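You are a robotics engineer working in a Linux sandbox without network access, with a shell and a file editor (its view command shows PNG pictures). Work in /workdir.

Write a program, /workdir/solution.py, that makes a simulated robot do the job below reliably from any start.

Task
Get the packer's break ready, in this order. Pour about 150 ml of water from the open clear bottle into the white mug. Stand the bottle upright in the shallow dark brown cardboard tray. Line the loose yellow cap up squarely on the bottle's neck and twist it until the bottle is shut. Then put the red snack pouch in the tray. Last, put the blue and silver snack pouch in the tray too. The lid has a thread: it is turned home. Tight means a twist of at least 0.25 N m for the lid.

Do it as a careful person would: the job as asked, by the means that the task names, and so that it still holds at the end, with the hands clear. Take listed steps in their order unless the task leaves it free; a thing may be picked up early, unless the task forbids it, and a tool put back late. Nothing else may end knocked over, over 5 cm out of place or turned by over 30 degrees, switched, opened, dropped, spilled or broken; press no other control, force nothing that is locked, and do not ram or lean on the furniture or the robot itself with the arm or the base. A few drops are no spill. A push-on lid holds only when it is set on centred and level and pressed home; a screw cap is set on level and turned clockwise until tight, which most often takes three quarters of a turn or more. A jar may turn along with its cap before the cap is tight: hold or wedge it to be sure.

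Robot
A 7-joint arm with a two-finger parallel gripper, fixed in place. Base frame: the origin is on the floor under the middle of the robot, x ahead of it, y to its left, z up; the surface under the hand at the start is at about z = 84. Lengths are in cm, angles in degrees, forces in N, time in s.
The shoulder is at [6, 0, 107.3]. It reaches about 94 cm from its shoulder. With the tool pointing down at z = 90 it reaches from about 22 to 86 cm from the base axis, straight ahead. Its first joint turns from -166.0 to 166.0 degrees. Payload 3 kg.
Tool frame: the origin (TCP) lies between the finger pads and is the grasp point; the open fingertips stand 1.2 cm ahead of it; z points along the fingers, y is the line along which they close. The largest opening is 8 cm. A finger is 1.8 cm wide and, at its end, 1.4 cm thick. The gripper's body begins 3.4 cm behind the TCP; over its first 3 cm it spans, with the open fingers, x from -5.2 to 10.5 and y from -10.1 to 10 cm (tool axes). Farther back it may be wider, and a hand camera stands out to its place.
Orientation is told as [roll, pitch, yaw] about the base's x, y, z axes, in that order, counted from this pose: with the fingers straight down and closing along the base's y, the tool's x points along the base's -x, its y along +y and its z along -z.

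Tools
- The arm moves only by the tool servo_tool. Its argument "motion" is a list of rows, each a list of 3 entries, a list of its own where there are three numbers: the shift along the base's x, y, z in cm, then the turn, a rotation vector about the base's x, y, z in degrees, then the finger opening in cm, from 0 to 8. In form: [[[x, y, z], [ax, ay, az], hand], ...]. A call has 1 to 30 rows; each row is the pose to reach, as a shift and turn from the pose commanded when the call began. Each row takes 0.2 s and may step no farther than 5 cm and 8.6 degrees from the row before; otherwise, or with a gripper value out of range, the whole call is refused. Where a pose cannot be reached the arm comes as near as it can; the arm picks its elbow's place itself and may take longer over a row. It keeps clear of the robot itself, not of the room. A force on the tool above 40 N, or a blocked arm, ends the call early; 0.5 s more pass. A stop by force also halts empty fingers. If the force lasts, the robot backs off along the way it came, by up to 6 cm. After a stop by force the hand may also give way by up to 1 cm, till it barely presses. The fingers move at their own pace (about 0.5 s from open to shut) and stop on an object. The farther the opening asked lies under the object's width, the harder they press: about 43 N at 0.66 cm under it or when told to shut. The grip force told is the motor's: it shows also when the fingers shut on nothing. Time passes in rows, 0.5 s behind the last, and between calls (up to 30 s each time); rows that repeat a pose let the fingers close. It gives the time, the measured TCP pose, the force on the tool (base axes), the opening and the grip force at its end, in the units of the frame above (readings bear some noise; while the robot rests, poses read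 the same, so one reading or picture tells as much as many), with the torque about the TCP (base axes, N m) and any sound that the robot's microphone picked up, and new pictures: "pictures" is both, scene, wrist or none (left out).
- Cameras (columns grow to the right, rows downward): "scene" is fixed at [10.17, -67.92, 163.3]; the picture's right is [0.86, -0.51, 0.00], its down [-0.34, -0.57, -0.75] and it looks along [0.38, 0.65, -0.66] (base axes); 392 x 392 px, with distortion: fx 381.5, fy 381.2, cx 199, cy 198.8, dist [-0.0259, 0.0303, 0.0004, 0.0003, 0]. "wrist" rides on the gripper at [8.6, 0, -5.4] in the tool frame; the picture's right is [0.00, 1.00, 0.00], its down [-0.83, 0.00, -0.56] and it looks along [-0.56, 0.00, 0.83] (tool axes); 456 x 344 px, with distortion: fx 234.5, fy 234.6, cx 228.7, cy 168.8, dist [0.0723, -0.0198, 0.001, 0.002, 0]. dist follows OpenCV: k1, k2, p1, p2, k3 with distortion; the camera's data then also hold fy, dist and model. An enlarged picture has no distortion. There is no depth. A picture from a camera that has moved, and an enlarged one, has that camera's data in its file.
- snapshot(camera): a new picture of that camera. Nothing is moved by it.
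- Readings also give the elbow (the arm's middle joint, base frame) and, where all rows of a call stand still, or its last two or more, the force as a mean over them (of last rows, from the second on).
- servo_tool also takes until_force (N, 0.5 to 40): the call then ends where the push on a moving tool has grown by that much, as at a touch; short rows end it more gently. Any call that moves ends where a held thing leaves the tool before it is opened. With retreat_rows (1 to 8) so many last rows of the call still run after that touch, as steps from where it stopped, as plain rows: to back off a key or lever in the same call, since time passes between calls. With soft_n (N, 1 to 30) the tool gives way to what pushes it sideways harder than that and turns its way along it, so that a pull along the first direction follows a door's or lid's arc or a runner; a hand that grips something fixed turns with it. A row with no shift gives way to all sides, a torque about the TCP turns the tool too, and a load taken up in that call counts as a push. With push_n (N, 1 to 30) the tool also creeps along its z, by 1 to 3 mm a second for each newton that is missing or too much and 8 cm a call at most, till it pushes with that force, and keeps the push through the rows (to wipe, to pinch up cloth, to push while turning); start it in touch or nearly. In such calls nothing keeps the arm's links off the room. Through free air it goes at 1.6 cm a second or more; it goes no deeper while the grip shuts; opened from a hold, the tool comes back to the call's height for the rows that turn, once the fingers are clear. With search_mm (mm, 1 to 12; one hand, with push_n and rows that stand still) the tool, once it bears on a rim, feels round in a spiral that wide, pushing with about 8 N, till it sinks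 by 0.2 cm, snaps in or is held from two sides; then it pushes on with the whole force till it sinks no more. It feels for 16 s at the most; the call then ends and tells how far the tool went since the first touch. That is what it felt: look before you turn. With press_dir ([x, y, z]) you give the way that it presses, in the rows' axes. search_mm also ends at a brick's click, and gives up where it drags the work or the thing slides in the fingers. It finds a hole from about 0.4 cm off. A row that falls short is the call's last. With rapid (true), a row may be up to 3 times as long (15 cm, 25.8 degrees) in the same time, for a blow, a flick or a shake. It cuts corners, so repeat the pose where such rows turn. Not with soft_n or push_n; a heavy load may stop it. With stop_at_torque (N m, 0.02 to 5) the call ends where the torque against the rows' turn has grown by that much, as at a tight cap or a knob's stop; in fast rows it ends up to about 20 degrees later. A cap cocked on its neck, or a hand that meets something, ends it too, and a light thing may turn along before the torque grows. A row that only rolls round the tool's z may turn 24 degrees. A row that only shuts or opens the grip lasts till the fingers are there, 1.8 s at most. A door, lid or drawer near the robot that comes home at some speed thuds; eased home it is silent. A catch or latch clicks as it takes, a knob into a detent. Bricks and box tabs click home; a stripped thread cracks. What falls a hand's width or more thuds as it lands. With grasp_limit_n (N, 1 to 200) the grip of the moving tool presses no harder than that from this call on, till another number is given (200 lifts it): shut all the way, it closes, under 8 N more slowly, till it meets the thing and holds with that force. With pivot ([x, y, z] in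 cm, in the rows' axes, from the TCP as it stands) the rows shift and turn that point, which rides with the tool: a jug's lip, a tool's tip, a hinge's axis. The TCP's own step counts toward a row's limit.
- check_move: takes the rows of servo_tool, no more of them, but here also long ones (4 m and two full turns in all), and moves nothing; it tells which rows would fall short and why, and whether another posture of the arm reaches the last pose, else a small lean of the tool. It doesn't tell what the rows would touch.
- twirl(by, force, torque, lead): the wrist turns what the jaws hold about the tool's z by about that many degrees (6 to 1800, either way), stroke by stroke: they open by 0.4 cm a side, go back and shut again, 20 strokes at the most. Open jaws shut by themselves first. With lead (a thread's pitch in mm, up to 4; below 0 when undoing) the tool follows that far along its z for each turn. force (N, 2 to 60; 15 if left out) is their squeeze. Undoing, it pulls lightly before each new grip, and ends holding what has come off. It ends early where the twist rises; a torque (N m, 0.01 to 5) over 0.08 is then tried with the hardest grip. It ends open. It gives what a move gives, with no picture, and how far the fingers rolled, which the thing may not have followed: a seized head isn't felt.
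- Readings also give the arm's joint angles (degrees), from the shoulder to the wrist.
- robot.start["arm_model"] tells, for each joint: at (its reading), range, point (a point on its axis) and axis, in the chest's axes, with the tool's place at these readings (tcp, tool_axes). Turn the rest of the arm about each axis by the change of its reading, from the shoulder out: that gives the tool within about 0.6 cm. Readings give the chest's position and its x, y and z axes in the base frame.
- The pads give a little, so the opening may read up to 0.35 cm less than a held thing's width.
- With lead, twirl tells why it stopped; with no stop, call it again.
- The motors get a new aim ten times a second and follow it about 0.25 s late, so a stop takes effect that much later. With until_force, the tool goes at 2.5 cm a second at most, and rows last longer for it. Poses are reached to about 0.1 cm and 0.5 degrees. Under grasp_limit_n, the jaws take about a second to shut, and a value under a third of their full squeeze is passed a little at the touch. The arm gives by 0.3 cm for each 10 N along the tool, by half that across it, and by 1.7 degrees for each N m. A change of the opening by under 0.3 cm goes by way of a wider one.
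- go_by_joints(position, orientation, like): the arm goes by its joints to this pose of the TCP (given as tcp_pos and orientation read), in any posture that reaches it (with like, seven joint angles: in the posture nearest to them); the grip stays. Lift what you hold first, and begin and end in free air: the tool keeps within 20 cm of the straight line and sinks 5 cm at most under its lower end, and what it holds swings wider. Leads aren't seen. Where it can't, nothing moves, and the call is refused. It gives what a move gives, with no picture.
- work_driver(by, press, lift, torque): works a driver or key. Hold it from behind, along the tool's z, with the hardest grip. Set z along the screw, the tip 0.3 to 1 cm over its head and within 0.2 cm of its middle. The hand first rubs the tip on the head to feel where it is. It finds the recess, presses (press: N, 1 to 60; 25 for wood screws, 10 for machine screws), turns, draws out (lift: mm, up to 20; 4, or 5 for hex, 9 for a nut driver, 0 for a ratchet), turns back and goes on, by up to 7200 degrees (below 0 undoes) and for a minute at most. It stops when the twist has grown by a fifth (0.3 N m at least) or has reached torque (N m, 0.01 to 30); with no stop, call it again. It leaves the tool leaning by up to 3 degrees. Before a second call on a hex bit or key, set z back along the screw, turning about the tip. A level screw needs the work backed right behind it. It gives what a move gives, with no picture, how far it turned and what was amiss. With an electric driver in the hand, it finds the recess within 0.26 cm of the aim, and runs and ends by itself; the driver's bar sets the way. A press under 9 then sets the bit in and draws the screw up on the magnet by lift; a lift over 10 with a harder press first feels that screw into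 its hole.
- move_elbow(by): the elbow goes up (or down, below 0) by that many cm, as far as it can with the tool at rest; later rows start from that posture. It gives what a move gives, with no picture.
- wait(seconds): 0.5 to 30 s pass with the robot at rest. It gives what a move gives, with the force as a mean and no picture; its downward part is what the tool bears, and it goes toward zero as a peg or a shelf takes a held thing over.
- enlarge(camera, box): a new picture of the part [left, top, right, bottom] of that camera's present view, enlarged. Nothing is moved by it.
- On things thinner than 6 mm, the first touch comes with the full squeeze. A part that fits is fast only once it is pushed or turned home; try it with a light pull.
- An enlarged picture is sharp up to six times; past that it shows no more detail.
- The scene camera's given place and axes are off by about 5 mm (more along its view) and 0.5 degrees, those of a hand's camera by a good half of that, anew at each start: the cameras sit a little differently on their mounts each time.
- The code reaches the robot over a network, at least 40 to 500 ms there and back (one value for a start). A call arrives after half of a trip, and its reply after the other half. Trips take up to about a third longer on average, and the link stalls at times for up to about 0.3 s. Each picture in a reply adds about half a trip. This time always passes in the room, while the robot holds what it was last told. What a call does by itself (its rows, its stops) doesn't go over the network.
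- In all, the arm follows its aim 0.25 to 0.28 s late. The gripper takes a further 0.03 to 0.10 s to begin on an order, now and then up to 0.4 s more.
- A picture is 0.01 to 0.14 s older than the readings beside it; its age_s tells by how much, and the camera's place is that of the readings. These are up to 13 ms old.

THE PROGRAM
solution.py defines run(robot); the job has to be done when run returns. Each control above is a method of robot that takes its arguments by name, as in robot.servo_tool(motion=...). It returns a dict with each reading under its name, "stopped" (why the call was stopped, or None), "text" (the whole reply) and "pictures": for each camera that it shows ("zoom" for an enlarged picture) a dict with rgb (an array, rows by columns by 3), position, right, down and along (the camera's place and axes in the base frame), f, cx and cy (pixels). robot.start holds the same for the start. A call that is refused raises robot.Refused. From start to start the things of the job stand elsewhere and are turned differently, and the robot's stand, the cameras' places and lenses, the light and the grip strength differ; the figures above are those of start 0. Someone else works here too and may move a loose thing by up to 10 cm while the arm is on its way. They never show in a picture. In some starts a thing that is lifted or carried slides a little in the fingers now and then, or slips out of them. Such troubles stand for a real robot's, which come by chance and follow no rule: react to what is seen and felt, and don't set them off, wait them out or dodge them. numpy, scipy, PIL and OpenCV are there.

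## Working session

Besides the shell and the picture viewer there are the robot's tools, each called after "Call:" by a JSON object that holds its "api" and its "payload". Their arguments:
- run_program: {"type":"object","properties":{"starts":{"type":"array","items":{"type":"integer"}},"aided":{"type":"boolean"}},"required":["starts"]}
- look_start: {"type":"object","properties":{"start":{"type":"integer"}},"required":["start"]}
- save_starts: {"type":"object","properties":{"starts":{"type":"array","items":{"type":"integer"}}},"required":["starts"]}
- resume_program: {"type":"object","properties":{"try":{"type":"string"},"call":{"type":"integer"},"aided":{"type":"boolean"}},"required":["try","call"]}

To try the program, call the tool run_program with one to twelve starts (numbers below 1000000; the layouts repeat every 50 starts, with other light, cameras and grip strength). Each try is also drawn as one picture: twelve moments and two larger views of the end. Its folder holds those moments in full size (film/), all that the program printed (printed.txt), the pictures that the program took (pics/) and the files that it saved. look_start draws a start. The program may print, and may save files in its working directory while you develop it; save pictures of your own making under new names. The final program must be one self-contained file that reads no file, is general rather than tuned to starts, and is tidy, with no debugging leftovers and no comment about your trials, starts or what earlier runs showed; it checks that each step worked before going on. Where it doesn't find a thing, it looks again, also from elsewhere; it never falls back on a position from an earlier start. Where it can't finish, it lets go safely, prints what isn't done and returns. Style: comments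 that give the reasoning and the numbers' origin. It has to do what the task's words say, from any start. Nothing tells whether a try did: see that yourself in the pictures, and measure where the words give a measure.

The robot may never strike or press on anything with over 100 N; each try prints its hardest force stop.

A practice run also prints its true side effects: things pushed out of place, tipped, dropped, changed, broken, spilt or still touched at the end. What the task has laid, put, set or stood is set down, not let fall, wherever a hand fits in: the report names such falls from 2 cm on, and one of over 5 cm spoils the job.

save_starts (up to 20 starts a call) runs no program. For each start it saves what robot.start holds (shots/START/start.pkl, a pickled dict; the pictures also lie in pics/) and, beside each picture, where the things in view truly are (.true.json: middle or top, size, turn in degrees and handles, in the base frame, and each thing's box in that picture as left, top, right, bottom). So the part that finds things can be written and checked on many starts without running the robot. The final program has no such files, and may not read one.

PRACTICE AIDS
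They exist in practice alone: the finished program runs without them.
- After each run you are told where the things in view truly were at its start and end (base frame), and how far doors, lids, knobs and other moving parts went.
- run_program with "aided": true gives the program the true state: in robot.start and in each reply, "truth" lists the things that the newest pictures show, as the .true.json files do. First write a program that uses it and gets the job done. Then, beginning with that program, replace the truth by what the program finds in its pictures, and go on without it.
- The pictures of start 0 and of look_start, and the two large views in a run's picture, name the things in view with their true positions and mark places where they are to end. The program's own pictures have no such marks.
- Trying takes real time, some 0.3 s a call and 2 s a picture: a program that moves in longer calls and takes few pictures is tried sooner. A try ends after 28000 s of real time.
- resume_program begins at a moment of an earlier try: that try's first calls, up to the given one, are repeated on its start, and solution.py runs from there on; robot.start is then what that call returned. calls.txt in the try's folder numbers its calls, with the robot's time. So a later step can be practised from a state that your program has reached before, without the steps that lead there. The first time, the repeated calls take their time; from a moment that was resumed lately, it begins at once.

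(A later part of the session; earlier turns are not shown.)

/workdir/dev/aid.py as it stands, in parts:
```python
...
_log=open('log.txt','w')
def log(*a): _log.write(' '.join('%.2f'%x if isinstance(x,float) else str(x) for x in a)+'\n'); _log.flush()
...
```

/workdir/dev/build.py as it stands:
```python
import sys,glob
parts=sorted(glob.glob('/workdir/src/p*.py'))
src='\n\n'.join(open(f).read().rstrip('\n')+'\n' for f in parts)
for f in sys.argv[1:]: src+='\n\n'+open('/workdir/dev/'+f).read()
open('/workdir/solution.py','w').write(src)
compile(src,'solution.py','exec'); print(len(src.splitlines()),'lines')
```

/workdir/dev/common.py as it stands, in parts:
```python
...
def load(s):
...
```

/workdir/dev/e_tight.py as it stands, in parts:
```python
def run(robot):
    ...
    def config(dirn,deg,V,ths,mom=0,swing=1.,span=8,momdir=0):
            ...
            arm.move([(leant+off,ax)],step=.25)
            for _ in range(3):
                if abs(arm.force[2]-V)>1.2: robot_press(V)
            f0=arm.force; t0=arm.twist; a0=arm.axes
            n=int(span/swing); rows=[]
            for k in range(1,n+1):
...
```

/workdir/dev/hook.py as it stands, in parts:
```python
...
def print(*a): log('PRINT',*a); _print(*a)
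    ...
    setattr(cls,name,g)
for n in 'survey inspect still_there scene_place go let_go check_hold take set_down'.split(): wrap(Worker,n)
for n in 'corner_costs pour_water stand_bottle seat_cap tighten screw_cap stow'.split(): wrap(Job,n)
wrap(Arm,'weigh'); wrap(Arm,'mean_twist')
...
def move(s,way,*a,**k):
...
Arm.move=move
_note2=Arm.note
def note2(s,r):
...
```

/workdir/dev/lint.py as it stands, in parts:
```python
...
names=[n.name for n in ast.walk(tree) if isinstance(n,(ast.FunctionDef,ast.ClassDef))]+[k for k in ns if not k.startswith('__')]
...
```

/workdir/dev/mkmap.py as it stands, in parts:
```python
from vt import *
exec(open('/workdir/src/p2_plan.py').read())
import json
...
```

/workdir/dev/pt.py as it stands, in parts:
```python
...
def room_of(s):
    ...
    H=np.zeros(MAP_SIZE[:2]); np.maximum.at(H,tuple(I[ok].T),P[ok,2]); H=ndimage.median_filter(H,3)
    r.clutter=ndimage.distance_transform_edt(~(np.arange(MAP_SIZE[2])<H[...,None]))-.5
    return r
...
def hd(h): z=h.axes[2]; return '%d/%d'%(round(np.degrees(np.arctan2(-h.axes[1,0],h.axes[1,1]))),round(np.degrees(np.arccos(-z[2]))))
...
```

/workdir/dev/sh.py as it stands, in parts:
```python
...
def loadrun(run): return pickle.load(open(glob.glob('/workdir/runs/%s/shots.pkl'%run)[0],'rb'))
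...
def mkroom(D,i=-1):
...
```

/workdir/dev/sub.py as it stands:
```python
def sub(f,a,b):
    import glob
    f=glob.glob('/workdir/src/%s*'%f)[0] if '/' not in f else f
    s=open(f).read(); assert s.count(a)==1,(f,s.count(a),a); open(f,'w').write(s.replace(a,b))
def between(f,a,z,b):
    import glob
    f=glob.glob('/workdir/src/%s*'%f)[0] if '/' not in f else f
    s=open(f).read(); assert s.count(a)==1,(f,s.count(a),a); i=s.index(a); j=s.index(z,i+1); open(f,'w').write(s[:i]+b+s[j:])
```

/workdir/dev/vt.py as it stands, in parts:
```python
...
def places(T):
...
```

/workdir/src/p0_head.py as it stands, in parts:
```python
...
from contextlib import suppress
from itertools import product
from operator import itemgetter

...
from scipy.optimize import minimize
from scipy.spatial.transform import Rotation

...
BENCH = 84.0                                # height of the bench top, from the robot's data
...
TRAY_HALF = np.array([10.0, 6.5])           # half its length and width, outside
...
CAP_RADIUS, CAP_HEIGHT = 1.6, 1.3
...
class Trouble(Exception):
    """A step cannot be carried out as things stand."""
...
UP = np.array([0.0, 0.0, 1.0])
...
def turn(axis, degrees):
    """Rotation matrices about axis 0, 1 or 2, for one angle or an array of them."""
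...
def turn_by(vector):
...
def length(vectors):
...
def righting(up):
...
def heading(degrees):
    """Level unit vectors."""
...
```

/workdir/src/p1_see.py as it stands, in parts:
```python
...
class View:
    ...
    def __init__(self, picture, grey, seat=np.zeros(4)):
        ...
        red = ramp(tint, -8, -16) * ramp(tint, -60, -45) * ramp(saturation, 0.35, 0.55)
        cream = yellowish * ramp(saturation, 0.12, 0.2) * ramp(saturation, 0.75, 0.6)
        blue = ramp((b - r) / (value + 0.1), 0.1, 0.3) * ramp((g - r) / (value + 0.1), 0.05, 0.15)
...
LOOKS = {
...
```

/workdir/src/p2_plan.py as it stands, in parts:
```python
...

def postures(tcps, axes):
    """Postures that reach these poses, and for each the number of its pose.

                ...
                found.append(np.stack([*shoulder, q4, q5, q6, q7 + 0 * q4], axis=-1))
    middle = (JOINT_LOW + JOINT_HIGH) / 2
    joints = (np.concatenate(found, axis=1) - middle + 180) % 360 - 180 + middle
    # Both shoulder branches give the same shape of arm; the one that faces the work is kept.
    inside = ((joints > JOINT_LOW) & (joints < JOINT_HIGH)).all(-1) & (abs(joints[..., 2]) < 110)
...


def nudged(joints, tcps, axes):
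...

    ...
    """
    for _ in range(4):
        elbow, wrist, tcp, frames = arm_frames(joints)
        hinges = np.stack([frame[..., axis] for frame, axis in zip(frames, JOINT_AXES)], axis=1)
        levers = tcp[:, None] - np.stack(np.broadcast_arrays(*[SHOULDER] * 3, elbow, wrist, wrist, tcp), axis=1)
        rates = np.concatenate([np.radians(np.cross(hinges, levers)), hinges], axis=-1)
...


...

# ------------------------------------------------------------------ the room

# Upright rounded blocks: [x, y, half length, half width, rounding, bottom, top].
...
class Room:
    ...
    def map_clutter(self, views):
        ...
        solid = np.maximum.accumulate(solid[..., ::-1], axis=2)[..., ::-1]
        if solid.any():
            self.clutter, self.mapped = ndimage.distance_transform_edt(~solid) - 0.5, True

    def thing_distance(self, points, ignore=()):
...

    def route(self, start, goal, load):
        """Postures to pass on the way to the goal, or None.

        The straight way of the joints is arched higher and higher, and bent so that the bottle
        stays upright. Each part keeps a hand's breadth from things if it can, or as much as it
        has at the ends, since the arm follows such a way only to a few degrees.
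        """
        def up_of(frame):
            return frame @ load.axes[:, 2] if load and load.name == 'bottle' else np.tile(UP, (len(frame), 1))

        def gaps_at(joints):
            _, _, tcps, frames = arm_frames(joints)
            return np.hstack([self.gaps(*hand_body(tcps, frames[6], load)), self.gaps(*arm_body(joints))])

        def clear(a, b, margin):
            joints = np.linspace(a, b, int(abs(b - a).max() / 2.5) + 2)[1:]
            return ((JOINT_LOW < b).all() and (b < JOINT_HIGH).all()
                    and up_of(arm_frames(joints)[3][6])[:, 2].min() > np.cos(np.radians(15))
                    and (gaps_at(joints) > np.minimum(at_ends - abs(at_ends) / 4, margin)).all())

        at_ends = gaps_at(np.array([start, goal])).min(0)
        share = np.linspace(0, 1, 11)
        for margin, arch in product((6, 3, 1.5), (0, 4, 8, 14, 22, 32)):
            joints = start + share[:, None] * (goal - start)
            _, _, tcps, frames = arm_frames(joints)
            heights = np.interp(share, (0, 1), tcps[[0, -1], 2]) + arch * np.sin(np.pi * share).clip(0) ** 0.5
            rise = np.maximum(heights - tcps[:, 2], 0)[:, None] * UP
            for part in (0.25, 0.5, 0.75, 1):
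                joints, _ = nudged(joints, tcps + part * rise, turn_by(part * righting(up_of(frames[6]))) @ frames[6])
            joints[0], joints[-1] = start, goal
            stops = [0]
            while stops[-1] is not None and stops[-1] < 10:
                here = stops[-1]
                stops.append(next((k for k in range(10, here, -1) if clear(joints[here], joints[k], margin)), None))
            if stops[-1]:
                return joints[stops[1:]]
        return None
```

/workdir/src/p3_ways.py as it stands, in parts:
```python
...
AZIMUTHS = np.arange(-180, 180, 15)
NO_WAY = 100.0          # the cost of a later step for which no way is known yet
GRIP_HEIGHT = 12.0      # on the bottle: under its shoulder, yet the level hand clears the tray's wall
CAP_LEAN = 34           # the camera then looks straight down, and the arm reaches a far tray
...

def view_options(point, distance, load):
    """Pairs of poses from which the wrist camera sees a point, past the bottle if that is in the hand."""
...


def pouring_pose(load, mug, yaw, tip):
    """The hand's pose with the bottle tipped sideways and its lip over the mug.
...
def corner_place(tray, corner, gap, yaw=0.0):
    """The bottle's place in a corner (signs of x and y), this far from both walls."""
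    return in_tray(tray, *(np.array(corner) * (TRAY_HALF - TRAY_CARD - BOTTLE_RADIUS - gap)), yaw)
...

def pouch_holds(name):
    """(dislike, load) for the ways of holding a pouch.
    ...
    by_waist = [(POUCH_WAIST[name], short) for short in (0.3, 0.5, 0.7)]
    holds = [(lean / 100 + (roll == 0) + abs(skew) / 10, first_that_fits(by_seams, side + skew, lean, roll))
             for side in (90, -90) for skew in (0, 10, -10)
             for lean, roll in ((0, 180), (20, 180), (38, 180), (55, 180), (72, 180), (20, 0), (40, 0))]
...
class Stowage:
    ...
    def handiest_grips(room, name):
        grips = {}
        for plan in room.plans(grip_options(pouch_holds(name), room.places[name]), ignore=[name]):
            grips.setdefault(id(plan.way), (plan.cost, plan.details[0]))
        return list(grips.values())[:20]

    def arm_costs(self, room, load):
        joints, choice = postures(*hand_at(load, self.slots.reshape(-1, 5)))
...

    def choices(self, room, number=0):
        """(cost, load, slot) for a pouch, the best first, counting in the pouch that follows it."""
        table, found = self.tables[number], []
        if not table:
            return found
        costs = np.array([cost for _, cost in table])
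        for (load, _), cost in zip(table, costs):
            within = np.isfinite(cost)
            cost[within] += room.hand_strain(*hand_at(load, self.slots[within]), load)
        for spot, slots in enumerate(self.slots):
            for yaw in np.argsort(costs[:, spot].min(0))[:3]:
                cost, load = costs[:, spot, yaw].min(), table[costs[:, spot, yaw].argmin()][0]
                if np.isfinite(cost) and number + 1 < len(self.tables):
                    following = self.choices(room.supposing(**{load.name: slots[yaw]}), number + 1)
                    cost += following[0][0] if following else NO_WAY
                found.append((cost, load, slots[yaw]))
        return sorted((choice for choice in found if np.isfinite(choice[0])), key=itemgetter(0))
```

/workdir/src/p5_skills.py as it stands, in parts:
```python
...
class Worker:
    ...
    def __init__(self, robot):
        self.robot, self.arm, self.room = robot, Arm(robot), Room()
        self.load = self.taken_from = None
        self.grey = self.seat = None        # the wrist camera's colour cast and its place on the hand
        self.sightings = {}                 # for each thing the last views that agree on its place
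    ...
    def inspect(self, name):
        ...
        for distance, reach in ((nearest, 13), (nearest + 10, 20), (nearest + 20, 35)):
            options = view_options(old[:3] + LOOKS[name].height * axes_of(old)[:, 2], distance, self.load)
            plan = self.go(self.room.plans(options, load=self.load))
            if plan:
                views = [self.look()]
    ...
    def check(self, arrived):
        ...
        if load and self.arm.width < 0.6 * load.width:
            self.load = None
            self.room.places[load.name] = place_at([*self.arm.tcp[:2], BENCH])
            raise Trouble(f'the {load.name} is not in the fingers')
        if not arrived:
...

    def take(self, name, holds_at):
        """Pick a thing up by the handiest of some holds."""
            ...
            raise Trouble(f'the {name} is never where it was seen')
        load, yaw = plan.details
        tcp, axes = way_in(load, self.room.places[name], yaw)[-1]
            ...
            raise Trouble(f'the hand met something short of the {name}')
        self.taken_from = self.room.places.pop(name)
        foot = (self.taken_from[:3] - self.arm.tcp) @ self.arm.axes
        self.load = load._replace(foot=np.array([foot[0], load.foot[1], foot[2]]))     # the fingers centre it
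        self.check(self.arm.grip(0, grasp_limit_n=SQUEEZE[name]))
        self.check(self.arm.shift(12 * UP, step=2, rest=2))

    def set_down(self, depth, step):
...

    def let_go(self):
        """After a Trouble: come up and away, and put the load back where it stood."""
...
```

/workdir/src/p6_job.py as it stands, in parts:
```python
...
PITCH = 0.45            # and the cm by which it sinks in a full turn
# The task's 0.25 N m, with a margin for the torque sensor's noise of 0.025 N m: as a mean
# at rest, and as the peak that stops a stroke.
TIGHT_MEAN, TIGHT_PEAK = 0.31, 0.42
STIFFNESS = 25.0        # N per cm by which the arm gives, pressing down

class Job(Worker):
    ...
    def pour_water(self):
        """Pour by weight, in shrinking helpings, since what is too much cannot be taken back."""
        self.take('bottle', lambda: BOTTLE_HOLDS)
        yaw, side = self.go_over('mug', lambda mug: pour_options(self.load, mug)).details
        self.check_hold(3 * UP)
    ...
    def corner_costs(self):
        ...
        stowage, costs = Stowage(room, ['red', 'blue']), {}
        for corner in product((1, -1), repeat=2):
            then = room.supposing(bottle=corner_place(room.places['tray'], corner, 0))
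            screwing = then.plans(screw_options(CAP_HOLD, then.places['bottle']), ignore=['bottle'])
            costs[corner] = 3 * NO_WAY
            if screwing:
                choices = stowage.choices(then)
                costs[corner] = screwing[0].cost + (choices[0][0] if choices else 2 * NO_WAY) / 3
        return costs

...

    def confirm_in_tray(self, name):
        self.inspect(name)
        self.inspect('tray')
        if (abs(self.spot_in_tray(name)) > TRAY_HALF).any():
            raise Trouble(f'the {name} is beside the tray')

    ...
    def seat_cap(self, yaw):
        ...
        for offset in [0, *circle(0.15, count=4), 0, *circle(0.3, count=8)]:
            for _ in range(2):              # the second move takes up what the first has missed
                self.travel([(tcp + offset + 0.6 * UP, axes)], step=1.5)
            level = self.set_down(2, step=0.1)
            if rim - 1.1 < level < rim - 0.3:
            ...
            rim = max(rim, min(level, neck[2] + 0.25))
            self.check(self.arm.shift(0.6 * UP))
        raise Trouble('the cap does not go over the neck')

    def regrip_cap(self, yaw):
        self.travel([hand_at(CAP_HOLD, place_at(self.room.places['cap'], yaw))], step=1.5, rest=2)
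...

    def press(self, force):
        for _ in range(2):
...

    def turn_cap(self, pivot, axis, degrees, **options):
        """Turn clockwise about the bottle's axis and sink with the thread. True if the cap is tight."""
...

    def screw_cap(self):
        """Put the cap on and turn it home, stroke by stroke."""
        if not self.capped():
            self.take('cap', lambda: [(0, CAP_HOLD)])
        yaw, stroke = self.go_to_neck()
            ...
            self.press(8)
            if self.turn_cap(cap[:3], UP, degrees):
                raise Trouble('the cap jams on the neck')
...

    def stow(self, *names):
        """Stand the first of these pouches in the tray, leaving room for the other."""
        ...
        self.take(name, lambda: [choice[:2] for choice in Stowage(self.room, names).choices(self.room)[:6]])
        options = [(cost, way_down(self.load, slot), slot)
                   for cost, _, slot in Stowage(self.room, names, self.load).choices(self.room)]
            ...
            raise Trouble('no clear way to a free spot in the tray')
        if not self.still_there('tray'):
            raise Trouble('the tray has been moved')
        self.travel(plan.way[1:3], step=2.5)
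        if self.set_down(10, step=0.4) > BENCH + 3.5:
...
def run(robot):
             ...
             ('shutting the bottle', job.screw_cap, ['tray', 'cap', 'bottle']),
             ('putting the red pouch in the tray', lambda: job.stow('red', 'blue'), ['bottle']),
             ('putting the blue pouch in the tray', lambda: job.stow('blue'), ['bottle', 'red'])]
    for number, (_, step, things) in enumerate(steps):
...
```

```bash
cd /workdir/dev && python3 - <<'E'
from sub import *
sub('p1',"cream = yellowish * ramp(saturation, 0.12, 0.2) * ramp(saturation, 0.75, 0.6)",
 "cream = yellowish * ramp(g - b, 0.14, 0.2) * ramp(saturation, 0.75, 0.6)")
sub('p0',"from scipy.spatial.transform","from scipy.sparse.csgraph import dijkstra\nfrom scipy.spatial.distance import cdist\nfrom scipy.spatial.transform")
sub('p0',"from itertools import product\n","from functools import lru_cache\nfrom itertools import product\n")
sub('p2',"""            self.clutter, self.mapped = ndimage.distance_transform_edt(~solid) - 0.5, True
""","""            self.clutter, self.mapped = ndimage.distance_transform_edt(~solid) + 0.2, True
""")
sub('p2',"""        if solid.any():
""","""        if solid.any():                     # stereo makes things a good cell too fat
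""")
sub('p2',"""# ------------------------------------------------------------------ the room
""",'''def waypoints(end):
    """Postures by which to leave or reach one: over it, and high over the bench with the hand leaning alike."""
    _, _, tcp, frames = arm_frames(end)
    inward = (SHOULDER - tcp) * [1, 1, 0] / length(SHOULDER - tcp)
    over = np.array([tcp + rise * (UP + slope * inward) for rise in (4, 9, 15, 24) for slope in (0, 0.5, 1.5)])
    high = [(SHOULDER + radius * heading(azimuth) + 24 * UP, turn(2, yaw) @ frames[6])
            for radius in (42, 62) for azimuth in range(-100, 101, 25) for yaw in range(0, 360, 30)]
    return np.vstack([nudged(np.tile(end, (len(over), 1)), over, frames[6])[0],
                      postures(*map(np.array, zip(*high)))[0][::7]])


# ------------------------------------------------------------------ the room
''')
s=open('/workdir/src/p2_plan.py').read(); i=s.index('    def route(self')
open('/workdir/src/p2_plan.py','w').write(s[:i]+'''    def route(self, start, goal, load):
        """Postures to pass on the way to the goal, or None.

        Each part keeps a hand's breadth from things if it can, or most of what it has at the
        ends, since the arm follows such a way only to a few degrees. The bottle stays upright.
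        """
        def room_at(joints):
            """Centimetres or degrees to spare, in all respects."""
            _, _, tcps, frames = arm_frames(joints)
            up = frames[6] @ load.axes[:, 2] if load and load.name == 'bottle' else UP + 0 * tcps
            return np.c_[self.gaps(*hand_body(tcps, frames[6], load)), self.gaps(*arm_body(joints)),
                         joints - JOINT_LOW, JOINT_HIGH - joints, 20 - length(righting(up))]

        def clear(a, b):
            """go_by_joints also wants the tool within 20 cm of the straight line, and 5 under its lower end."""
            joints = np.linspace(nodes[a], nodes[b], int(abs(nodes[b] - nodes[a]).max() / 2.5) + 2)
            tcps = arm_frames(joints)[2]
            return (length(tcps - np.linspace(tcps[0], tcps[-1], len(tcps))).max() < 17
                    and tcps[:, 2].min() > tcps[[0, -1], 2].min() - 4 and (room_at(joints) > needed).all())

        nodes = np.vstack([start, goal, waypoints(start), waypoints(goal)])
        spare = room_at(nodes)
        for margin in (6, 3, 1.5):
            needed = np.minimum((spare[:2] - abs(spare[:2]) / 4).min(0), margin)
            usable = (spare > needed).all(1)
            # Short hops are the likeliest to be clear. They are checked only once a path needs them.
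            hops = cdist(nodes, nodes)
            hops = np.where((hops < 130) & usable & usable[:, None], 1 + hops ** 2, 0)
            for _ in range(60):
                onward, path = dijkstra(hops, indices=1, return_predecessors=True)[1], [0]
                while onward[path[-1]] >= 0:
                    path.append(onward[path[-1]])
                if clear(0, 1):
                    return [goal]
                stops = [0]
                while stops[-1] != 1 and len(path) > 1:
                    reached = next((k for k in range(len(path) - 1, 0, -1) if clear(path[0], path[k])), None)
                    if reached is None:
                        hops[path[1], path[0]] = 0
                        break
                    path = path[reached:]
                    stops.append(path[0])
                if stops[-1] == 1:
                    return nodes[stops[1:]]
        return None
''')
E
cat > t19.py <<'E'
from sh import *
import time
D=loadrun('019_start0'); r=mkroom(D,22); load=Load(*D['shots'][22]['load'])
P=r.plans(stand_options(load,r.places['tray'],{(1, 1):5.56,(1, -1):5.14,(-1, 1):5.24}),load=load)
q=np.array([113,60,-87,135,-43,47,-59.]); print(len(waypoints(q)))
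for p in P[:10]:
    t=time.time(); R=r.route(q,p.joints,load)
    print('%.1f'%p.cost,p.joints.round(),'%.1fs'%(time.time()-t),None if R is None else (len(R),abs(np.diff(np.vstack([q,R]),axis=0)).max(1).sum().round()))
E
python3 t19.py
```

```text
449
7.0 [  6.  39. -19.  78. 110.  76.  64.] 3.3s None
7.1 [-22.  52.  23.  58.  75.  77.  72.] 3.2s None
7.1 [-39.  40.  45.  82. 104.  29.  43.] 3.4s None
7.3 [ 29.  52. -57.  80. 134.  91.  72.] 3.3s None
7.3 [  9.  40. -30.  79. 120.  70.  64.] 3.7s None
7.4 [ 12.  34. -26.  86. 128.  52.  56.] 3.5s None
7.4 [-47.  51.  65.  76. 140.  10.  -6.] 3.3s None
7.5 [-40.  67.  66.  61.  36.  61.  81.] 3.2s None
7.5 [-30.  37.  38.  86.  98.  40.  51.] 3.4s None
7.5 [-50.  58.  72.  74. 145.   6. -19.] 3.5s None
```

```bash
cd /workdir/dev && sed -n '/def route/,$p' ../src/p2_plan.py | head -5 && cat > t20.py <<'E'
from sh import *
D=loadrun('019_start0'); r=mkroom(D,22); load=Load(*D['shots'][22]['load'])
q=np.array([113,60,-87,135,-43,47,-59.]); g=np.array([6,39,-19,78,110,76,64.])
N=np.vstack([q,g,waypoints(q),waypoints(g)])
_,_,t,f=arm_frames(N); up=f[6]@load.axes[:,2]
S=np.c_[r.gaps(*hand_body(t,f[6],load)),r.gaps(*arm_body(N)),N-JOINT_LOW,JOINT_HIGH-N,20-length(righting(up))]
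need=np.minimum((S[:2]*.75).min(0),3); ok=(S>need).all(1); print(ok.sum(),ok[:14],S[:2].min(1))
H=cdist(N,N); H=np.where((H<130)&ok&ok[:,None],1+H**2,0)
d,on=dijkstra(H,indices=1,return_predecessors=True); p=[0]
while on[p[-1]]>=0: p.append(on[p[-1]])
for a,b in zip(p,p[1:]):
    J=np.linspace(N[a],N[b],9); _,_,tt,ff=arm_frames(J); print(b,N[b].round(),t[b].round(),length(N[a]-N[b]).round(),length(righting(ff[6]@load.axes[:,2])).max().round())
E
python3 t20.py
```

```text
    def route(self, start, goal, load):
        """Postures to pass on the way to the goal, or None.

        Each part keeps a hand's breadth from things if it can, or most of what it has at the
        ends, since the arm follows such a way only to a few degrees. The bottle stays upright.
605 [ True  True  True  True  True  True  True False  True False False  True False False] [3.88 3.64]
```

```bash
cd /workdir/dev && cat >> t20.py <<'E'
from scipy.sparse.csgraph import connected_components
n,l=connected_components(H); print(l[:2],np.bincount(l)[np.bincount(l)>3])
for c in l[:2]:
    m=l==c; print(N[m].min(0).round(),N[m].max(0).round())
print(np.histogram(N[ok][:,6],np.arange(-210,121,15)))
A,B=N[l==l[0]],N[l==l[1]]; C=cdist(A,B); i,j=np.unravel_index(C.argmin(),C.shape); print(C.min(),A[i],B[j])
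E
python3 t20.py
```

```text
605 [ True  True  True  True  True  True  True False  True False False  True False False] [3.88 3.64]
[0 1] [308 265   6   4   4   6   4   4   4]
[-159.  -96. -113.   60. -160.  -30. -201.] [151.  85. 108. 165.  60. 150.  42.]
[-160.  -94. -110.   48.   -5.  -30.  -30.] [159.  82. 110. 161. 159. 151. 114.]
(array([14, 15,  5, 13, 21, 17, 46, 83, 36, 48, 13,  3, 11, 10,  4, 15, 13,  6, 34, 80, 47, 71]), array([-210, -195, -180, -165, -150, -135, -120, -105,  -90,  -75,  -60,  -45,  -30,  -15,    0,   15,   30,   45,   60,   75,   90,  105,  120]))
183.45141579810212 [ 39.29  11.49 -44.69  97.27 -62.63 140.58 -66.  ] [ 32.18  10.34 -35.02  95.99  69.78 150.47  60.  ]
```

```bash
cd /workdir/dev && python3 - <<'E'
from sub import *
between('p2','def waypoints(end):','# ------------------------------------------------------------------ the room','''def waypoints(end):
    """Postures by which to leave or reach one: over it, and all round with the hand leaning alike."""
    _, _, tcp, frames = arm_frames(end)
    inward = (SHOULDER - tcp) * [1, 1, 0] / length(SHOULDER - tcp)
    over = np.array([tcp + rise * (UP + slope * inward) for rise in (4, 9, 15, 24) for slope in (0, 0.5, 1.5)])
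    over, _ = nudged(np.tile(end, (len(over), 1)), over, frames[6])
    # Five joints are strewn at random; the last two then give the hand its lean.
    joints = np.random.default_rng(0).uniform([-160, -60, -110, 55, -160, 0, 0], [160, 70, 110, 155, 160, 0, 0],
                                              (5000, 7))
    up, wanted = arm_frames(joints)[3][4][:, 2], frames[6][2]
    bend = np.arccos((wanted[2] / np.hypot(up[:, 0], up[:, 2])).clip(-1, 1)) * (-1) ** np.arange(len(up))
    joints[:, 5] = np.degrees(np.arctan2(up[:, 0], up[:, 2]) + bend)
    up = arm_frames(joints)[3][5][:, 2]
    joints[:, 6] = np.degrees(np.arctan2(up[:, 1], up[:, 0]) - np.arctan2(wanted[1], wanted[0]))
    joints = unwound(joints)
    reach = arm_frames(joints)[2] - SHOULDER    # kept to the space that the survey has seen
    return np.vstack([over, joints[(reach[:, 0] > -10) & (abs(reach[:, 2] - 17) < 17)]])


''')
sub('p2','''    middle = (JOINT_LOW + JOINT_HIGH) / 2
    joints = (np.concatenate(found, axis=1) - middle + 180) % 360 - 180 + middle
''','''    joints = unwound(np.concatenate(found, axis=1))
''')
sub('p2','''def postures(tcps, axes):''','''def unwound(joints):
    middle = (JOINT_LOW + JOINT_HIGH) / 2
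    return (joints - middle + 180) % 360 - 180 + middle


def postures(tcps, axes):''')
s=open('/workdir/src/p2_plan.py').read(); i=s.index('        nodes = np.vstack([start, goal, waypoints')
open('/workdir/src/p2_plan.py','w').write(s[:i]+'''        candidates = np.vstack([start, goal, waypoints(start), waypoints(goal)])
        spare = room_at(candidates)
        for margin in (6, 3, 1.5):
            needed = np.minimum((spare[:2] - abs(spare[:2]) / 4).min(0), margin)
            nodes = candidates[(spare > needed).all(1)]
            if clear(0, 1):
                return [goal]
            # Short hops are the likeliest to be clear. They are checked only once a path needs them.
            hops = cdist(nodes, nodes)
            hops = csr_matrix(np.where(hops < 110, 1 + hops ** 2, 0))
            for _ in range(60):
                onward, path = dijkstra(hops, indices=1, return_predecessors=True)[1], [0]
                while onward[path[-1]] >= 0:
                    path.append(onward[path[-1]])
                blocked = [(b, a) for a, b in zip(path, path[1:]) if not clear(a, b)]
                for hop in blocked:
                    hops[hop] = np.inf
                if not blocked:
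                    break
            if path[-1] == 1 and not blocked:
                stops = [0]
                while stops[-1] != 1:
                    stops.append(next(node for node in path[::-1] if clear(stops[-1], node)))
                return nodes[stops[1:]]
        return None
''')
sub('p0',"from scipy.sparse.csgraph","from scipy.sparse import csr_matrix\nfrom scipy.sparse.csgraph")
E
python3 t19.py
```

```text
1426
7.0 [  6.  39. -19.  78. 110.  76.  64.] 0.8s (5, np.float64(318.0))
7.1 [-22.  52.  23.  58.  75.  77.  72.] 0.8s (6, np.float64(332.0))
7.1 [-39.  40.  45.  82. 104.  29.  43.] 0.9s (6, np.float64(371.0))
7.3 [ 29.  52. -57.  80. 134.  91.  72.] 0.5s (4, np.float64(281.0))
7.3 [  9.  40. -30.  79. 120.  70.  64.] 0.7s (5, np.float64(328.0))
7.4 [ 12.  34. -26.  86. 128.  52.  56.] 0.5s (6, np.float64(342.0))
7.4 [-47.  51.  65.  76. 140.  10.  -6.] 0.6s (6, np.float64(386.0))
7.5 [-40.  67.  66.  61.  36.  61.  81.] 0.5s (5, np.float64(361.0))
7.5 [-30.  37.  38.  86.  98.  40.  51.] 0.7s (6, np.float64(359.0))
7.5 [-50.  58.  72.  74. 145.   6. -19.] 0.6s (6, np.float64(399.0))
```

```bash
cd /workdir/dev && python3 - <<'E'
from sub import *
# ---- views
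between('p3','def view_options(','def pouring_pose(','''def view_options(room, name, distance, load):
    """Pairs of poses from which the wrist camera sees a thing, past the bottle if that is in the hand."""
    point = placed(LOOKS[name].height * UP[None], room.places[name])[0]
    if load:
        turned = [(0, hand_at(load, place_at(point, yaw))[1]) for yaw in AZIMUTHS]
        # The bottle fills the middle of the picture, out to a slope of 0.4 of 0.92.
        sights = [([0.58 * side, down, 1], [0.72 * side, down, 1]) for side in (1, -1) for down in (0.05, 0.15)]
    else:                                   # a slanting view shows the sides of things too
        turned = [(abs(lean - 50) / 12, tool_axes(yaw, lean)) for yaw in AZIMUTHS for lean in (22, 36, 50, 64)]
        sights = [([0, 0.15, 1], [0.2, -0.2, 1])]
    options = []
    for (dislike, axes), pair in product(turned, sights):
        cameras = point - distance * np.array(pair) @ CAMERA_AXES @ axes.T
        in_the_way = room.gaps(np.linspace(point, cameras, 14)[2:], 3.0, [name], off_bench=slice(0)) < 0
        options.append((dislike + 12 * in_the_way.mean(), [(at - axes @ CAMERA_AT, axes) for at in cameras], None))
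    return options


''')
sub('p5',"""            options = view_options(old[:3] + LOOKS[name].height * axes_of(old)[:, 2], distance, self.load)
            plan = self.go(self.room.plans(options, load=self.load))
""","""            plan = self.go(self.room.plans(view_options(self.room, name, distance, self.load), load=self.load))
""")
# ---- holds
sub('p3','def pouch_holds(name):','@lru_cache\ndef pouch_holds(name):')
sub('p3',"""    holds = [(lean / 100 + (roll == 0) + abs(skew) / 10, first_that_fits(by_seams, side + skew, lean, roll))
             for side in (90, -90) for skew in (0, 10, -10)""","""    holds = [(lean / 100 + (roll == 0) + (skew / 10) ** 2, first_that_fits(by_seams, side + skew, lean, roll))
             for side in (90, -90) for skew in (0, 10, -10, 20, -20)""")
sub('p3',"""GRIP_HEIGHT = 12.0 ""","""RESTANDING = 12.0       # and that of standing a pouch elsewhere first, to get another hold on it
GRIP_HEIGHT = 12.0 """)
sub('p3',"""        grips = {}
        for plan in room.plans(grip_options(pouch_holds(name), room.places[name]), ignore=[name]):
            grips.setdefault(id(plan.way), (plan.cost, plan.details[0]))
        return list(grips.values())[:20]
""","""        grips = {}
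        for plan in room.plans(grip_options(pouch_holds(name), room.places[name]), ignore=[name]):
            if len(grips) < 16:
                grips.setdefault(id(plan.details[0]), (plan.cost, plan.details[0]))
        return [*grips.values(), *((RESTANDING + dislike, load) for dislike, load in pouch_holds(name) if dislike < 1)]
""")
s=open('/workdir/src/p3_ways.py').read(); i=s.index('    def choices(self')
open('/workdir/src/p3_ways.py','w').write(s[:i]+'''    def choices(self, room, number=0):
        """(cost, load, slot) for a pouch, the best first, counting in the pouch that follows it."""
        table = self.tables[number]
        costs = np.array([cost for _, cost in table])
        for (load, _), cost in zip(table, costs):
            within = np.isfinite(cost)
            cost[within] += room.hand_strain(*hand_at(load, self.slots[within]), load)
        found = [(costs[:, spot, yaw].min(), table[costs[:, spot, yaw].argmin()][0], slots[yaw])
                 for spot, slots in enumerate(self.slots) for yaw in np.argsort(costs[:, spot].min(0))[:3]]
        found = sorted((choice for choice in found if np.isfinite(choice[0])), key=itemgetter(0))
        if number + 1 == len(self.tables):
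            return found
        both, unhindered = [], self.least_cost(room, number + 1)
        for cost, load, slot in found:
            if len(both) > 3 and cost + unhindered > both[0][0]:
                break
            both.append((cost + self.least_cost(room.supposing(**{load.name: slot}), number + 1), load, slot))
            both.sort(key=itemgetter(0))
        return both

    def least_cost(self, room, number=0):
        return min([NO_WAY * (len(self.tables) - number)] + [cost for cost, _, _ in self.choices(room, number)])
''')
sub('/workdir/dev/pt.py',"<H[...,None]))-.5","<H[...,None]))+.2")
E
timeout 550 python3 pt.py 1 7 13 15 21 19 27 36 30
```

```text
 1 26,26 6s [--] [--] [ 4.6 105.0 -90/55 [-4  3]] [ 6.6 11.7 -90/38 [-6 -3]] 10s
 7 26,12 5s [--] [--] [--] [ 6.2 107.4 -90/38 [-2  3]] 5s
13 26,14 5s [ 2.8 14.9 90/0 [-2 -3]] [ 3.4 14.7 -90/55 [-1  0]] [ 4.5 14.7 90/0 [-2 -3]] [ 4.5 15.0 -90/55 [-2  3]] 42s
15 18,26 5s [--] [--] [ 3.9 117.1 -90/38 [ 2 -3]] [ 3.7 NO] 8s
21 26,12 5s [ 6.0 19.0 -90/55 [-1  0]] [--] [ 5.9 22.1 -90/55 [-1  0]] [ 7.2 18.7 -90/55 [-1  0]] 9s
19 16,26 5s [ 4.5 17.7 -70/55 [-6 -3]] [ 4.1 45.5 90/38 [-4 -3]] [--] [--] 11s
27 26,26 7s [--] [--] [ 3.9 23.6 -80/38 [-6 -3]] [ 3.8 NO] 13s
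36 14,26 5s [ 3.4 21.7 90/20 [-4 -3]] [ 3.6 15.4 110/38 [-1  0]] [ 3.8 13.9 110/38 [-1  0]] [ 5.2 13.5 110/38 [-1  0]] 32s
30 26,26 7s [ 2.6  6.6 -90/38 [-1  0]] [ 2.0  6.7 -90/38 [ 0 -3]] [ 3.0  6.4 -90/38 [-1  0]] [ 2.9  6.0 -90/38 [-1  0]] 81s
```

```bash
cd /workdir/dev && cat > t21.py <<'E'
from pt import *
import pt
for s,cs in ((7,[(-1,-1),(-1,1)]),(15,[(-1,1),(-1,-1)])):
    r=room_of(s); P=r.places; T=P['tray']; r=r.supposing(bottle=None,cap=None,red=None,blue=None)
    print(s,'shoulder in tray axes',((SHOULDER-T[:3])@axes_of(T)))
    for c in [(1,1),(1,-1),(-1,1),(-1,-1)]:
        print('  stand',c,[f(r.plans(stand_options(h,T,{c:0}),load=h)) for _,h in BOTTLE_HOLDS],'screw',f(r.plans(screw_options(CAP_HOLD,corner_place(T,c,0)))),length((corner_place(T,c,0)[:3]-SHOULDER)[:2]).round())
    Stowage.SPOTS=[(x,y) for y in (3,0,-3) for x in np.linspace(-6.6,6.6,7)]
    for n in ('red','blue'):
        S=Stowage(r,[]); S.tables=[[(l,d*0+S.arm_costs(r,l)) for d,l in pouch_holds(n) if d<2.5]]
        for c in [None]+cs:
            r2=r.supposing(bottle=c and corner_place(T,c,0)); C=S.choices(r2); best={}
            for cost,l,sl in C: best.setdefault(tuple((((sl[:3]-T[:3])@axes_of(T))[:2]).round(1)+0),'%4.0f %7s'%(cost,hd(l)))
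            print(' ',n,c)
            for y in (3,0,-3): print('     ',' | '.join(best.get((round(x,1)+0,y),' '*12) for x in np.linspace(-6.6,6.6,7)))
E
timeout 550 python3 t21.py
```

```text
7 shoulder in tray axes [-25.7 -84.8  23.3]
  stand (1, 1) ['  2.1', '  1.2'] screw  NONE 93.0
  stand (1, -1) ['  2.3', '  1.2'] screw  NONE 88.0
  stand (-1, 1) ['  2.1', '  1.1'] screw  NONE 90.0
  stand (-1, -1) ['  2.0', '  1.0'] screw   3.1 84.0
  red None
         3  -80/55 |    3 -100/55 |    3 -100/55 |    3 -100/55 |    3 -100/55 |    3  -90/55 |    6  -80/72
         3  -80/55 |    0   80/40 |    0   80/40 |    0 -100/38 |    0 -100/38 |    1  -80/55 |    4  100/55
         3   80/40 |    3 -100/40 |    3 -100/40 |    3   80/38 |    3   80/55 |    3   80/55 |    4   80/55
  red (-1, -1)
                   |              |              |              |              |              |             
                   |              |              |              |   12  100/40 |              |             
                   |              |              |    8  -80/38 |    7  -80/38 |   12  -90/40 |   13 -100/40
  red (-1, 1)
                   |              |              |              |              |              |             
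                   |              |              |    3   80/40 |    2  100/40 |    3   90/40 |             
                   |    4   90/40 |    4   90/20 |    3   80/20 |    4   90/20 |    4   80/20 |    8  100/38
  blue None
         4  100/38 |    3 -100/38 |    3 -100/38 |    3 -100/38 |    4 -100/38 |    5 -100/55 |    6 -100/55
         3   80/38 |    1  100/38 |    1   80/40 |    1 -100/38 |    1  -90/38 |    1 -100/38 |    4 -100/38
         3 -100/40 |    3 -100/38 |    3  -90/38 |    3  -80/38 |    3 -100/38 |    3  -80/38 |    4 -100/38
  blue (-1, -1)
                   |              |              |              |              |              |             
                   |              |              |              |              |              |             
                   |              |              |              |              |              |             
  blue (-1, 1)
                   |              |              |              |              |              |             
                   |              |              |    5   80/40 |    5  100/40 |    6 -100/38 |    8  -90/38
         7   80/40 |    4   90/40 |    4  100/40 |    4  100/20 |    4   90/20 |    5  100/20 |    7 -100/20
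15 shoulder in tray axes [-79.8 -33.3  23.3]
  stand (1, 1) ['  2.0', '  1.2'] screw  NONE 94.0
  stand (1, -1) ['  1.8', '  1.0'] screw  NONE 91.0
  stand (-1, 1) ['  1.8', '  1.0'] screw   2.1 82.0
  stand (-1, -1) ['  1.8', '  0.9'] screw   1.7 79.0
  red None
         3   80/20 |    3   80/20 |    3   80/40 |    3   80/40 |    3   80/40 |    3 -100/55 |    5  -80/55
         3   80/20 |    0 -100/38 |    0   80/40 |    0   80/40 |    0 -100/38 |    1  -90/55 |    3  -80/55
         3  100/38 |    3 -100/40 |    3 -100/40 |    3 -100/40 |    3 -100/40 |    3 -100/40 |    4   80/55
  red (-1, 1)
                   |              |              |              |              |              |             
                   |              |              |              |              |              |             
                   |    5   80/40 |    4   80/40 |    4   80/40 |    5  100/40 |    7   90/40 |             
  red (-1, -1)
                   |              |              |              |              |              |             
                   |              |              |              |              |              |             
                   |              |              |              |              |              |             
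  blue None
         3 -100/20 |    3  -90/20 |    3   80/38 |    3   80/38 |    3   90/38 |    4  100/55 |    6 -100/55
         3 -100/20 |    1 -100/20 |    1   80/20 |    1   80/40 |    1 -100/38 |    1 -100/38 |    4 -100/55
         3  -80/20 |    3   90/20 |    3   80/20 |    3 -100/38 |    3 -100/38 |    3 -100/38 |    4 -100/38
  blue (-1, 1)
                   |              |              |              |              |              |             
                   |              |              |              |              |              |             
         9 -100/40 |    6   90/40 |    5  100/20 |    6  -90/38 |    7  -80/38 |              |             
  blue (-1, -1)
         7  100/40 |              |              |              |              |              |             
                   |              |              |              |              |              |             
                   |              |              |              |              |              |             
```

```bash
cd /workdir/dev && python3 - <<'E'
from sub import *
sub('p3',"""            if len(both) > 3 and cost + unhindered > both[0][0]:
""","""            if len(both) > 3 and cost + unhindered + 3 > both[0][0]:    # the rest can gain but little
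""")
sub('p3',"NO_WAY = 100.0","CORNERS = list(product((1, -1), repeat=2))      # of the tray, as the signs of its own x and y\nNO_WAY = 100.0")
sub('p3','''in a corner (signs of x and y), this''','''in a corner, this''')
sub('p3','''@lru_cache
def pouch_holds(name):''','''def carry_options(cap, shifts):
    """To the cap of the shut bottle, on by one of these (dislike, shift), and away."""
    ways = [way_to(hold('cap', [-0.2, 0, 1.1], 0, lean), place_at(cap, yaw), [(-8, 8), (-4, 3), (0, 0)])
            for yaw in AZIMUTHS for lean in (CAP_LEAN, 50, 66)]
    return [(dislike, way + [(tcp + shift, axes) for tcp, axes in way[::-1]], shift)
            for dislike, shift in shifts for way in ways]


@lru_cache
def pouch_holds(name):''')

# ---- take, put aside, let go
between('p5','    def take(self','        load, yaw = plan.details','''    def grips(self, name, holds):
        return self.room.plans(grip_options(holds, self.room.places[name]), ignore=[name])

    def take(self, name, holds):
        """Pick a thing up by the handiest of some holds."""
        for _ in range(5):
            plan = self.go(self.grips(name, holds))
            if plan and self.close_in(*plan.details):
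                break
            if not self.inspect(name) and not plan:
                raise Trouble(f'no clear way to the {name}')
        else:
            raise Trouble(f'the {name} is never where it was seen')
''')
sub('p5',"""        self.taken_from = self.room.places.pop(name)
        foot = (self.taken_from[:3] - self.arm.tcp) @ self.arm.axes
""","""        place = self.room.places.pop(name)
        self.free_spots.append([*place[:2], BENCH])
        foot = (place[:3] - self.arm.tcp) @ self.arm.axes
""")
sub('p5',"""        self.check(self.arm.shift(12 * UP, step=2, rest=2))
""","""        # Up and back is how the hand came; straight up or flatter may keep the load freer.
        lifts = [np.linspace(tcp, tcp + 12 * UP - back * axes[:, 2] * [1, 1, 0], 6) for back in (6, 0, 12)]
        strains = [self.room.hand_strain(lift, np.array([axes] * 6), self.load).clip(2, 50).sum() for lift in lifts]
        self.travel([(lifts[np.argmin(strains)][-1], axes)], step=2, rest=2)
""")
sub('p5',"        self.load = self.taken_from = None\n","        self.load = None\n        self.free_spots = []                # where things stood, the bench is known to be bare\n")
s=open('/workdir/src/p5_skills.py').read(); i=s.index('    def let_go(self')
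open('/workdir/src/p5_skills.py','w').write(s[:i]+'''    def put_aside(self, dislike=lambda place: 0):
        """Stand the load on a free spot of the bench, or, if none can be reached, on what is under it."""
        arm, load = self.arm, self.load
        places = [place_at(spot, yaw) for spot in self.free_spots for yaw in AZIMUTHS[::2]]
        plan = self.go(self.room.plans([(dislike(place), way_down(load, place), place[3]) for place in places],
                                       load=load))
        self.set_down(self.load_foot()[2] - BENCH + 2, step=0.5)
        self.release(place_at([*self.load_foot()[:2], BENCH], plan.details if plan else 0))
        arm.shift(-2 * arm.axes[:, 2])
        arm.shift(16 * UP, step=2)

    def let_go(self):
        """Come up and away from whatever went on, and end with an empty hand."""
        arm, load = self.arm, self.load
        if not load:
            arm.grip(8)
        axes = turn_by(righting(arm.axes @ load.axes[:, 2])) @ arm.axes if load else arm.axes
        self.travel([(arm.tcp + np.clip(BENCH + 30 - arm.tcp[2], 2, 18) * UP, axes)], step=2)
        if load:
            self.put_aside(lambda place: length(place[:3] - self.free_spots[-1]) / 10)
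''')

# ---- job
sub('p6',"""        self.take('bottle', lambda: BOTTLE_HOLDS)
        yaw, side""","""        self.take('bottle', BOTTLE_HOLDS)
        yaw, side""")
sub('p6',"self.take('bottle', lambda: BOTTLE_HOLDS)","self.take('bottle', BOTTLE_HOLDS)")
sub('p6',"self.take('cap', lambda: [(0, CAP_HOLD)])","self.take('cap', [(0, CAP_HOLD)])")
sub('p6',"""        for corner in product((1, -1), repeat=2):
""","""        for corner in CORNERS:
""")
sub('p6',"""            costs[corner] = 3 * NO_WAY
            if screwing:
                choices = stowage.choices(then)
                costs[corner] = screwing[0].cost + (choices[0][0] if choices else 2 * NO_WAY) / 3
""","""            costs[corner] = screwing[0].cost + min(stowage.least_cost(then), CRAMPED) / 3 if screwing else NO_WAY
""")
between('p6',"# The task's 0.25 N m","STIFFNESS","""# A stroke stops exactly at the twist that it is given. The first tries for plenty; if the bottle
# slips before that, the others settle for the task's 0.25 N m and a margin for the twist at rest.
TWISTS = (0.33, 0.3, 0.28, 0.28)
CRAMPED = 22            # a cost of stowing the pouches at which the bottle had better make room
""")
sub('p6',"""            for _ in range(2):              # the second move takes up what the first has missed
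                self.travel([(tcp + offset + 0.6 * UP, axes)], step=1.5)
""","""            for height in (1.5, 0.9, 0.4):  # each move takes up what the last has missed
                self.travel([(tcp + offset + height * UP, axes)], step=1.5)
""")
sub('p6',"""            self.check(self.arm.shift(0.6 * UP))
        raise Trouble('the cap does not""","""        raise Trouble('the cap does not""")
sub('p6',"""        for _ in range(2):
            self.check(self.arm.shift((self.arm.force[2] - force) / STIFFNESS * UP, step=0.2, rest=2))
""","""        for _ in range(4):
            if abs(self.arm.force[2] - force) > 1.5:
                self.check(self.arm.shift((self.arm.force[2] - force) / STIFFNESS * UP, step=0.2, rest=2))
""")
between('p6',"    def turn_cap(","    def screw_cap(",'''    def turn_cap(self, pivot, axis, degrees, twist, **options):
        """Turn clockwise about the bottle's axis and sink with the thread. True if the twist is reached."""
        arm = self.arm
        turns = [(turn_by(-angle * axis), PITCH * angle / 360) for angle in np.linspace(0, degrees, 8)[1:]]
        way = [(pivot + matrix @ (arm.tcp - pivot) - sink * axis, matrix @ arm.axes) for matrix, sink in turns]
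        if arm.move(way, stop_at_torque=twist, **options):
            return False
        self.check('torque' in arm.stopped)
        return True

    def tighten(self, stroke, twist):
        """A stroke with the bottle wedged. True if the twist is reached.

        Flat on the card, the bottle slips at 0.0075 N m for each N of press. Leant by 2.5 degrees
        it stands on its edge and tries to roll, at right angles to the lean. That is aimed
        into the corner, where it jams and bears twice as much.
        """
        arm, tray, cap = self.arm, self.room.places['tray'], self.room.places['cap'][:3]
        corner = np.sign(self.spot_in_tray('bottle'))
        foot = corner_place(tray, corner, 0)[:3]
        lean = turn(2, tray[3] - 65) @ [*corner, 0] / np.sqrt(2)
        tilt = turn_by(2.5 * np.cross(UP, lean))
        upright, leant = (foot + (cap[2] - foot[2]) * axis for axis in (UP, tilt @ UP))
        self.travel([(leant + tilt @ (arm.tcp - cap), tilt @ arm.axes)], step=0.25)
        self.press(min(1.1 * arm.squeeze, 29))      # more would slide the pads down, or stop the arm
        tight = self.turn_cap(leant, tilt @ UP, min(stroke, 70), twist - min(arm.mean_twist(), 0.1), swing=2.6)
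        arm.move([(upright + tilt.T @ (arm.tcp - leant) + arm.force / STIFFNESS, tilt.T @ arm.axes)], step=0.4)
        cap[:2] = upright[:2]
        return tight

''')
sub('p6',"if self.turn_cap(cap[:3], UP, degrees):","if self.turn_cap(cap[:3], UP, degrees, TWISTS[0]):")
sub('p6',"""        for _ in range(3):
            self.press(5)
            tight = self.tighten(stroke)
""","""        for twist in TWISTS:
            self.press(5)
            tight = self.tighten(stroke, twist)
""")
between('p6',"    def stow(","        options = [(cost, way_down(self.load, slot), slot)",'''    def make_room(self):
        """Where the shut bottle bars the pouches' way in, carry it by its cap to another corner."""
        self.inspect('tray')
        room, tray, cap = self.room, self.room.places['tray'], self.room.places['cap']
        stowage = Stowage(room, ['red', 'blue'])
        cost = stowage.least_cost(room)
        if cost < CRAMPED:
            return
        places = [corner_place(tray, corner, 0.4) for corner in CORNERS]
        shifts = [(stowage.least_cost(room.supposing(bottle=place, cap=None)), (place - cap)[:3] * [1, 1, 0])
                  for place in places]
        plans = room.plans(carry_options(cap, shifts), ignore=['bottle', 'cap'])
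        plan = self.go([plan for plan in plans if plan.cost < cost - 5])
        if plan:
            self.travel(plan.way[1:2], rest=2)
            if not self.still_there('cap'):
                raise Trouble('the bottle has been moved')
            self.grip_cap(plan.way[2])
            self.check(self.arm.shift(0.4 * UP))
            self.check(self.arm.shift(plan.details, step=0.5, rest=3))
            self.arm.shift(-UP, step=0.1, until_force=TOUCH)
            self.arm.grip(8)
            cap[:3] += plan.details
            room.places['bottle'][:3] += plan.details
            self.travel(plan.way[4:], step=2)
            self.confirm_in_tray('bottle')

    def stow(self, *names):
        """Stand the first of these pouches in the tray, leaving room for the other."""
        name = names[0]
        self.inspect(name)
        if self.in_tray(name):
            return
        choices = Stowage(self.room, names).choices(self.room)
        holds = [(cost, load) for cost, load, _ in choices[:6] if cost < choices[0][0] + 3]
        if not holds:
            raise Trouble('no spot in the tray can be reached')
        if not self.grips(name, holds):
            self.take(name, pouch_holds(name))
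            self.put_aside(lambda place: min([NO_WAY] + [plan.cost for plan in
                                                         self.room.plans(grip_options(holds[:1], place))]))
            self.inspect(name)
        self.take(name, holds)
''')
sub('p6',"""        if not self.still_there('tray'):
            raise Trouble('the tray has been moved')
""","""        if not self.still_there('cap'):     # the pouch hides most of the tray
            raise Trouble('the tray or the bottle has been moved')
""")
sub('p6',"""    def confirm_in_tray(self, name):
        self.inspect(name)
        self.inspect('tray')
        if (abs(self.spot_in_tray(name)) > TRAY_HALF).any():
""","""    def in_tray(self, name):
        return (abs(self.spot_in_tray(name)) < TRAY_HALF).all()

    def confirm_in_tray(self, name):
        self.inspect(name)
        self.inspect('tray')
        if not self.in_tray(name):
""")
sub('p6',"""             ('putting the red pouch""","""             ('making room in the tray', job.make_room, ['bottle']),
             ('putting the red pouch""")
sub('p6',"job.stow('red', 'blue'), ['bottle'])","job.stow('red', 'blue'), ['tray', 'bottle'])")
sub('p6',"job.stow('blue'), ['bottle', 'red'])","job.stow('blue'), ['tray', 'bottle', 'red'])")
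sub('/workdir/dev/hook.py',"tighten screw_cap stow'","tighten screw_cap stow make_room'")
sub('/workdir/dev/hook.py',"go let_go ","go let_go put_aside ")
sub('/workdir/dev/hook.py',"_note2=Arm.note","""_tp=Arm.take_posture
def take_posture(s,q):
    try: r=_tp(s,q)
    except Exception as e: log('   REFUSED',s.joints,q,str(e)[:80]); raise
    _log.write('~')
    if not r or abs(s.joints-q).max()>6: log('   POSTURE',s.reply['clock'],q.round(),s.joints.round(),s.stopped)
    return r
Arm.take_posture=take_posture
_note2=Arm.note""")
sub('/workdir/dev/sh.py',"[...,None]))-.5","[...,None]))+.2")
E
sed -i 's/\bin_tray(tray/floor_place(tray/g' ../src/p3_ways.py; cd .. && python3 dev/build.py && python3 dev/lint.py; python3 dev/build.py aid.py hook.py; cd dev; cat > t22.py <<'E'
from pt import *
for s,c in ((7,(-1,-1)),(15,(-1,1)),(27,(-1,1))):
    r=room_of(s); T=r.places['tray']; b=corner_place(T,c,0); cap=place_at(b[:3]+20.35*UP); r=r.supposing(bottle=b,cap=cap)
    S=Stowage(r,['red','blue']); t=time.time()
    sh=[(S.least_cost(r.supposing(bottle=p,cap=None)),(p-cap)[:3]*[1,1,0]) for p in [corner_place(T,c,.4) for c in CORNERS]]
    P=r.plans(carry_options(cap,sh),ignore=['bottle','cap'])
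    print(s,S.least_cost(r),[round(x[0],1) for x in sh],f(P),P[0].details,'%.0f'%(time.time()-t),[f(r.plans(view_options(r,n,24,None))) for n in LOOKS],f(r.plans(view_options(r,'mug',33,BOTTLE_HOLDS[0][1]),load=BOTTLE_HOLDS[0][1])))
E
timeout 500 python3 t22.py
```

```text
1585 lines
ATTR? self grip_cap 1513
1683 lines
7 107.4225904696085 [np.float64(17.9), np.float64(19.3), np.float64(104.9), np.float64(107.5)]  19.4 [ 9.6 -7.8 -0. ] 3 ['  1.1', '  0.1', ' NONE', '  1.1', '  0.1', '  0.1']   0.1
15 117.0810350652323 [np.float64(12.9), np.float64(13.1), np.float64(118.0), 200.0]  16.0 [13.3 -2.5 -0. ] 3 ['  1.1', '  0.1', '  2.8', '  1.1', '  0.3', '  0.0']   0.1
27 23.59730596487813 [np.float64(6.4), np.float64(6.6), np.float64(29.3), 200.0]   8.0 [12.9 -4.1 -0. ] 7 ['  1.0', '  0.0', '  9.0', '  1.0', '  0.3', '  0.0']   0.1
```

```bash
cd /workdir/dev && python3 - <<'E'
from sub import *
between('p6',"    def regrip_cap(","    def press(",'''    def grip_cap(self, pose):
        self.travel([pose], step=1.5)
        self.check(self.arm.grip(0, grasp_limit_n=SQUEEZE['cap']))
        if self.arm.width < 1.8 * CAP_RADIUS:
            raise Trouble('the fingers have missed the cap')

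    def regrip_cap(self, yaw):
        self.travel([hand_at(CAP_HOLD, place_at(self.room.places['cap'], yaw))], step=1.5, rest=2)
        if not self.still_there('cap'):
            raise Trouble('the cap is not on the neck')
        self.grip_cap(hand_at(CAP_HOLD, place_at(self.room.places['cap'], yaw)))

''')
sub('p2',"(abs(reach[:, 2] - 17) < 17)]])","(length(reach) < 80) & (abs(reach[:, 2] - 17) < 17)]])")
E
cd .. && python3 dev/build.py && python3 dev/lint.py; python3 dev/build.py aid.py hook.py
```

```text
1588 lines
1686 lines
```

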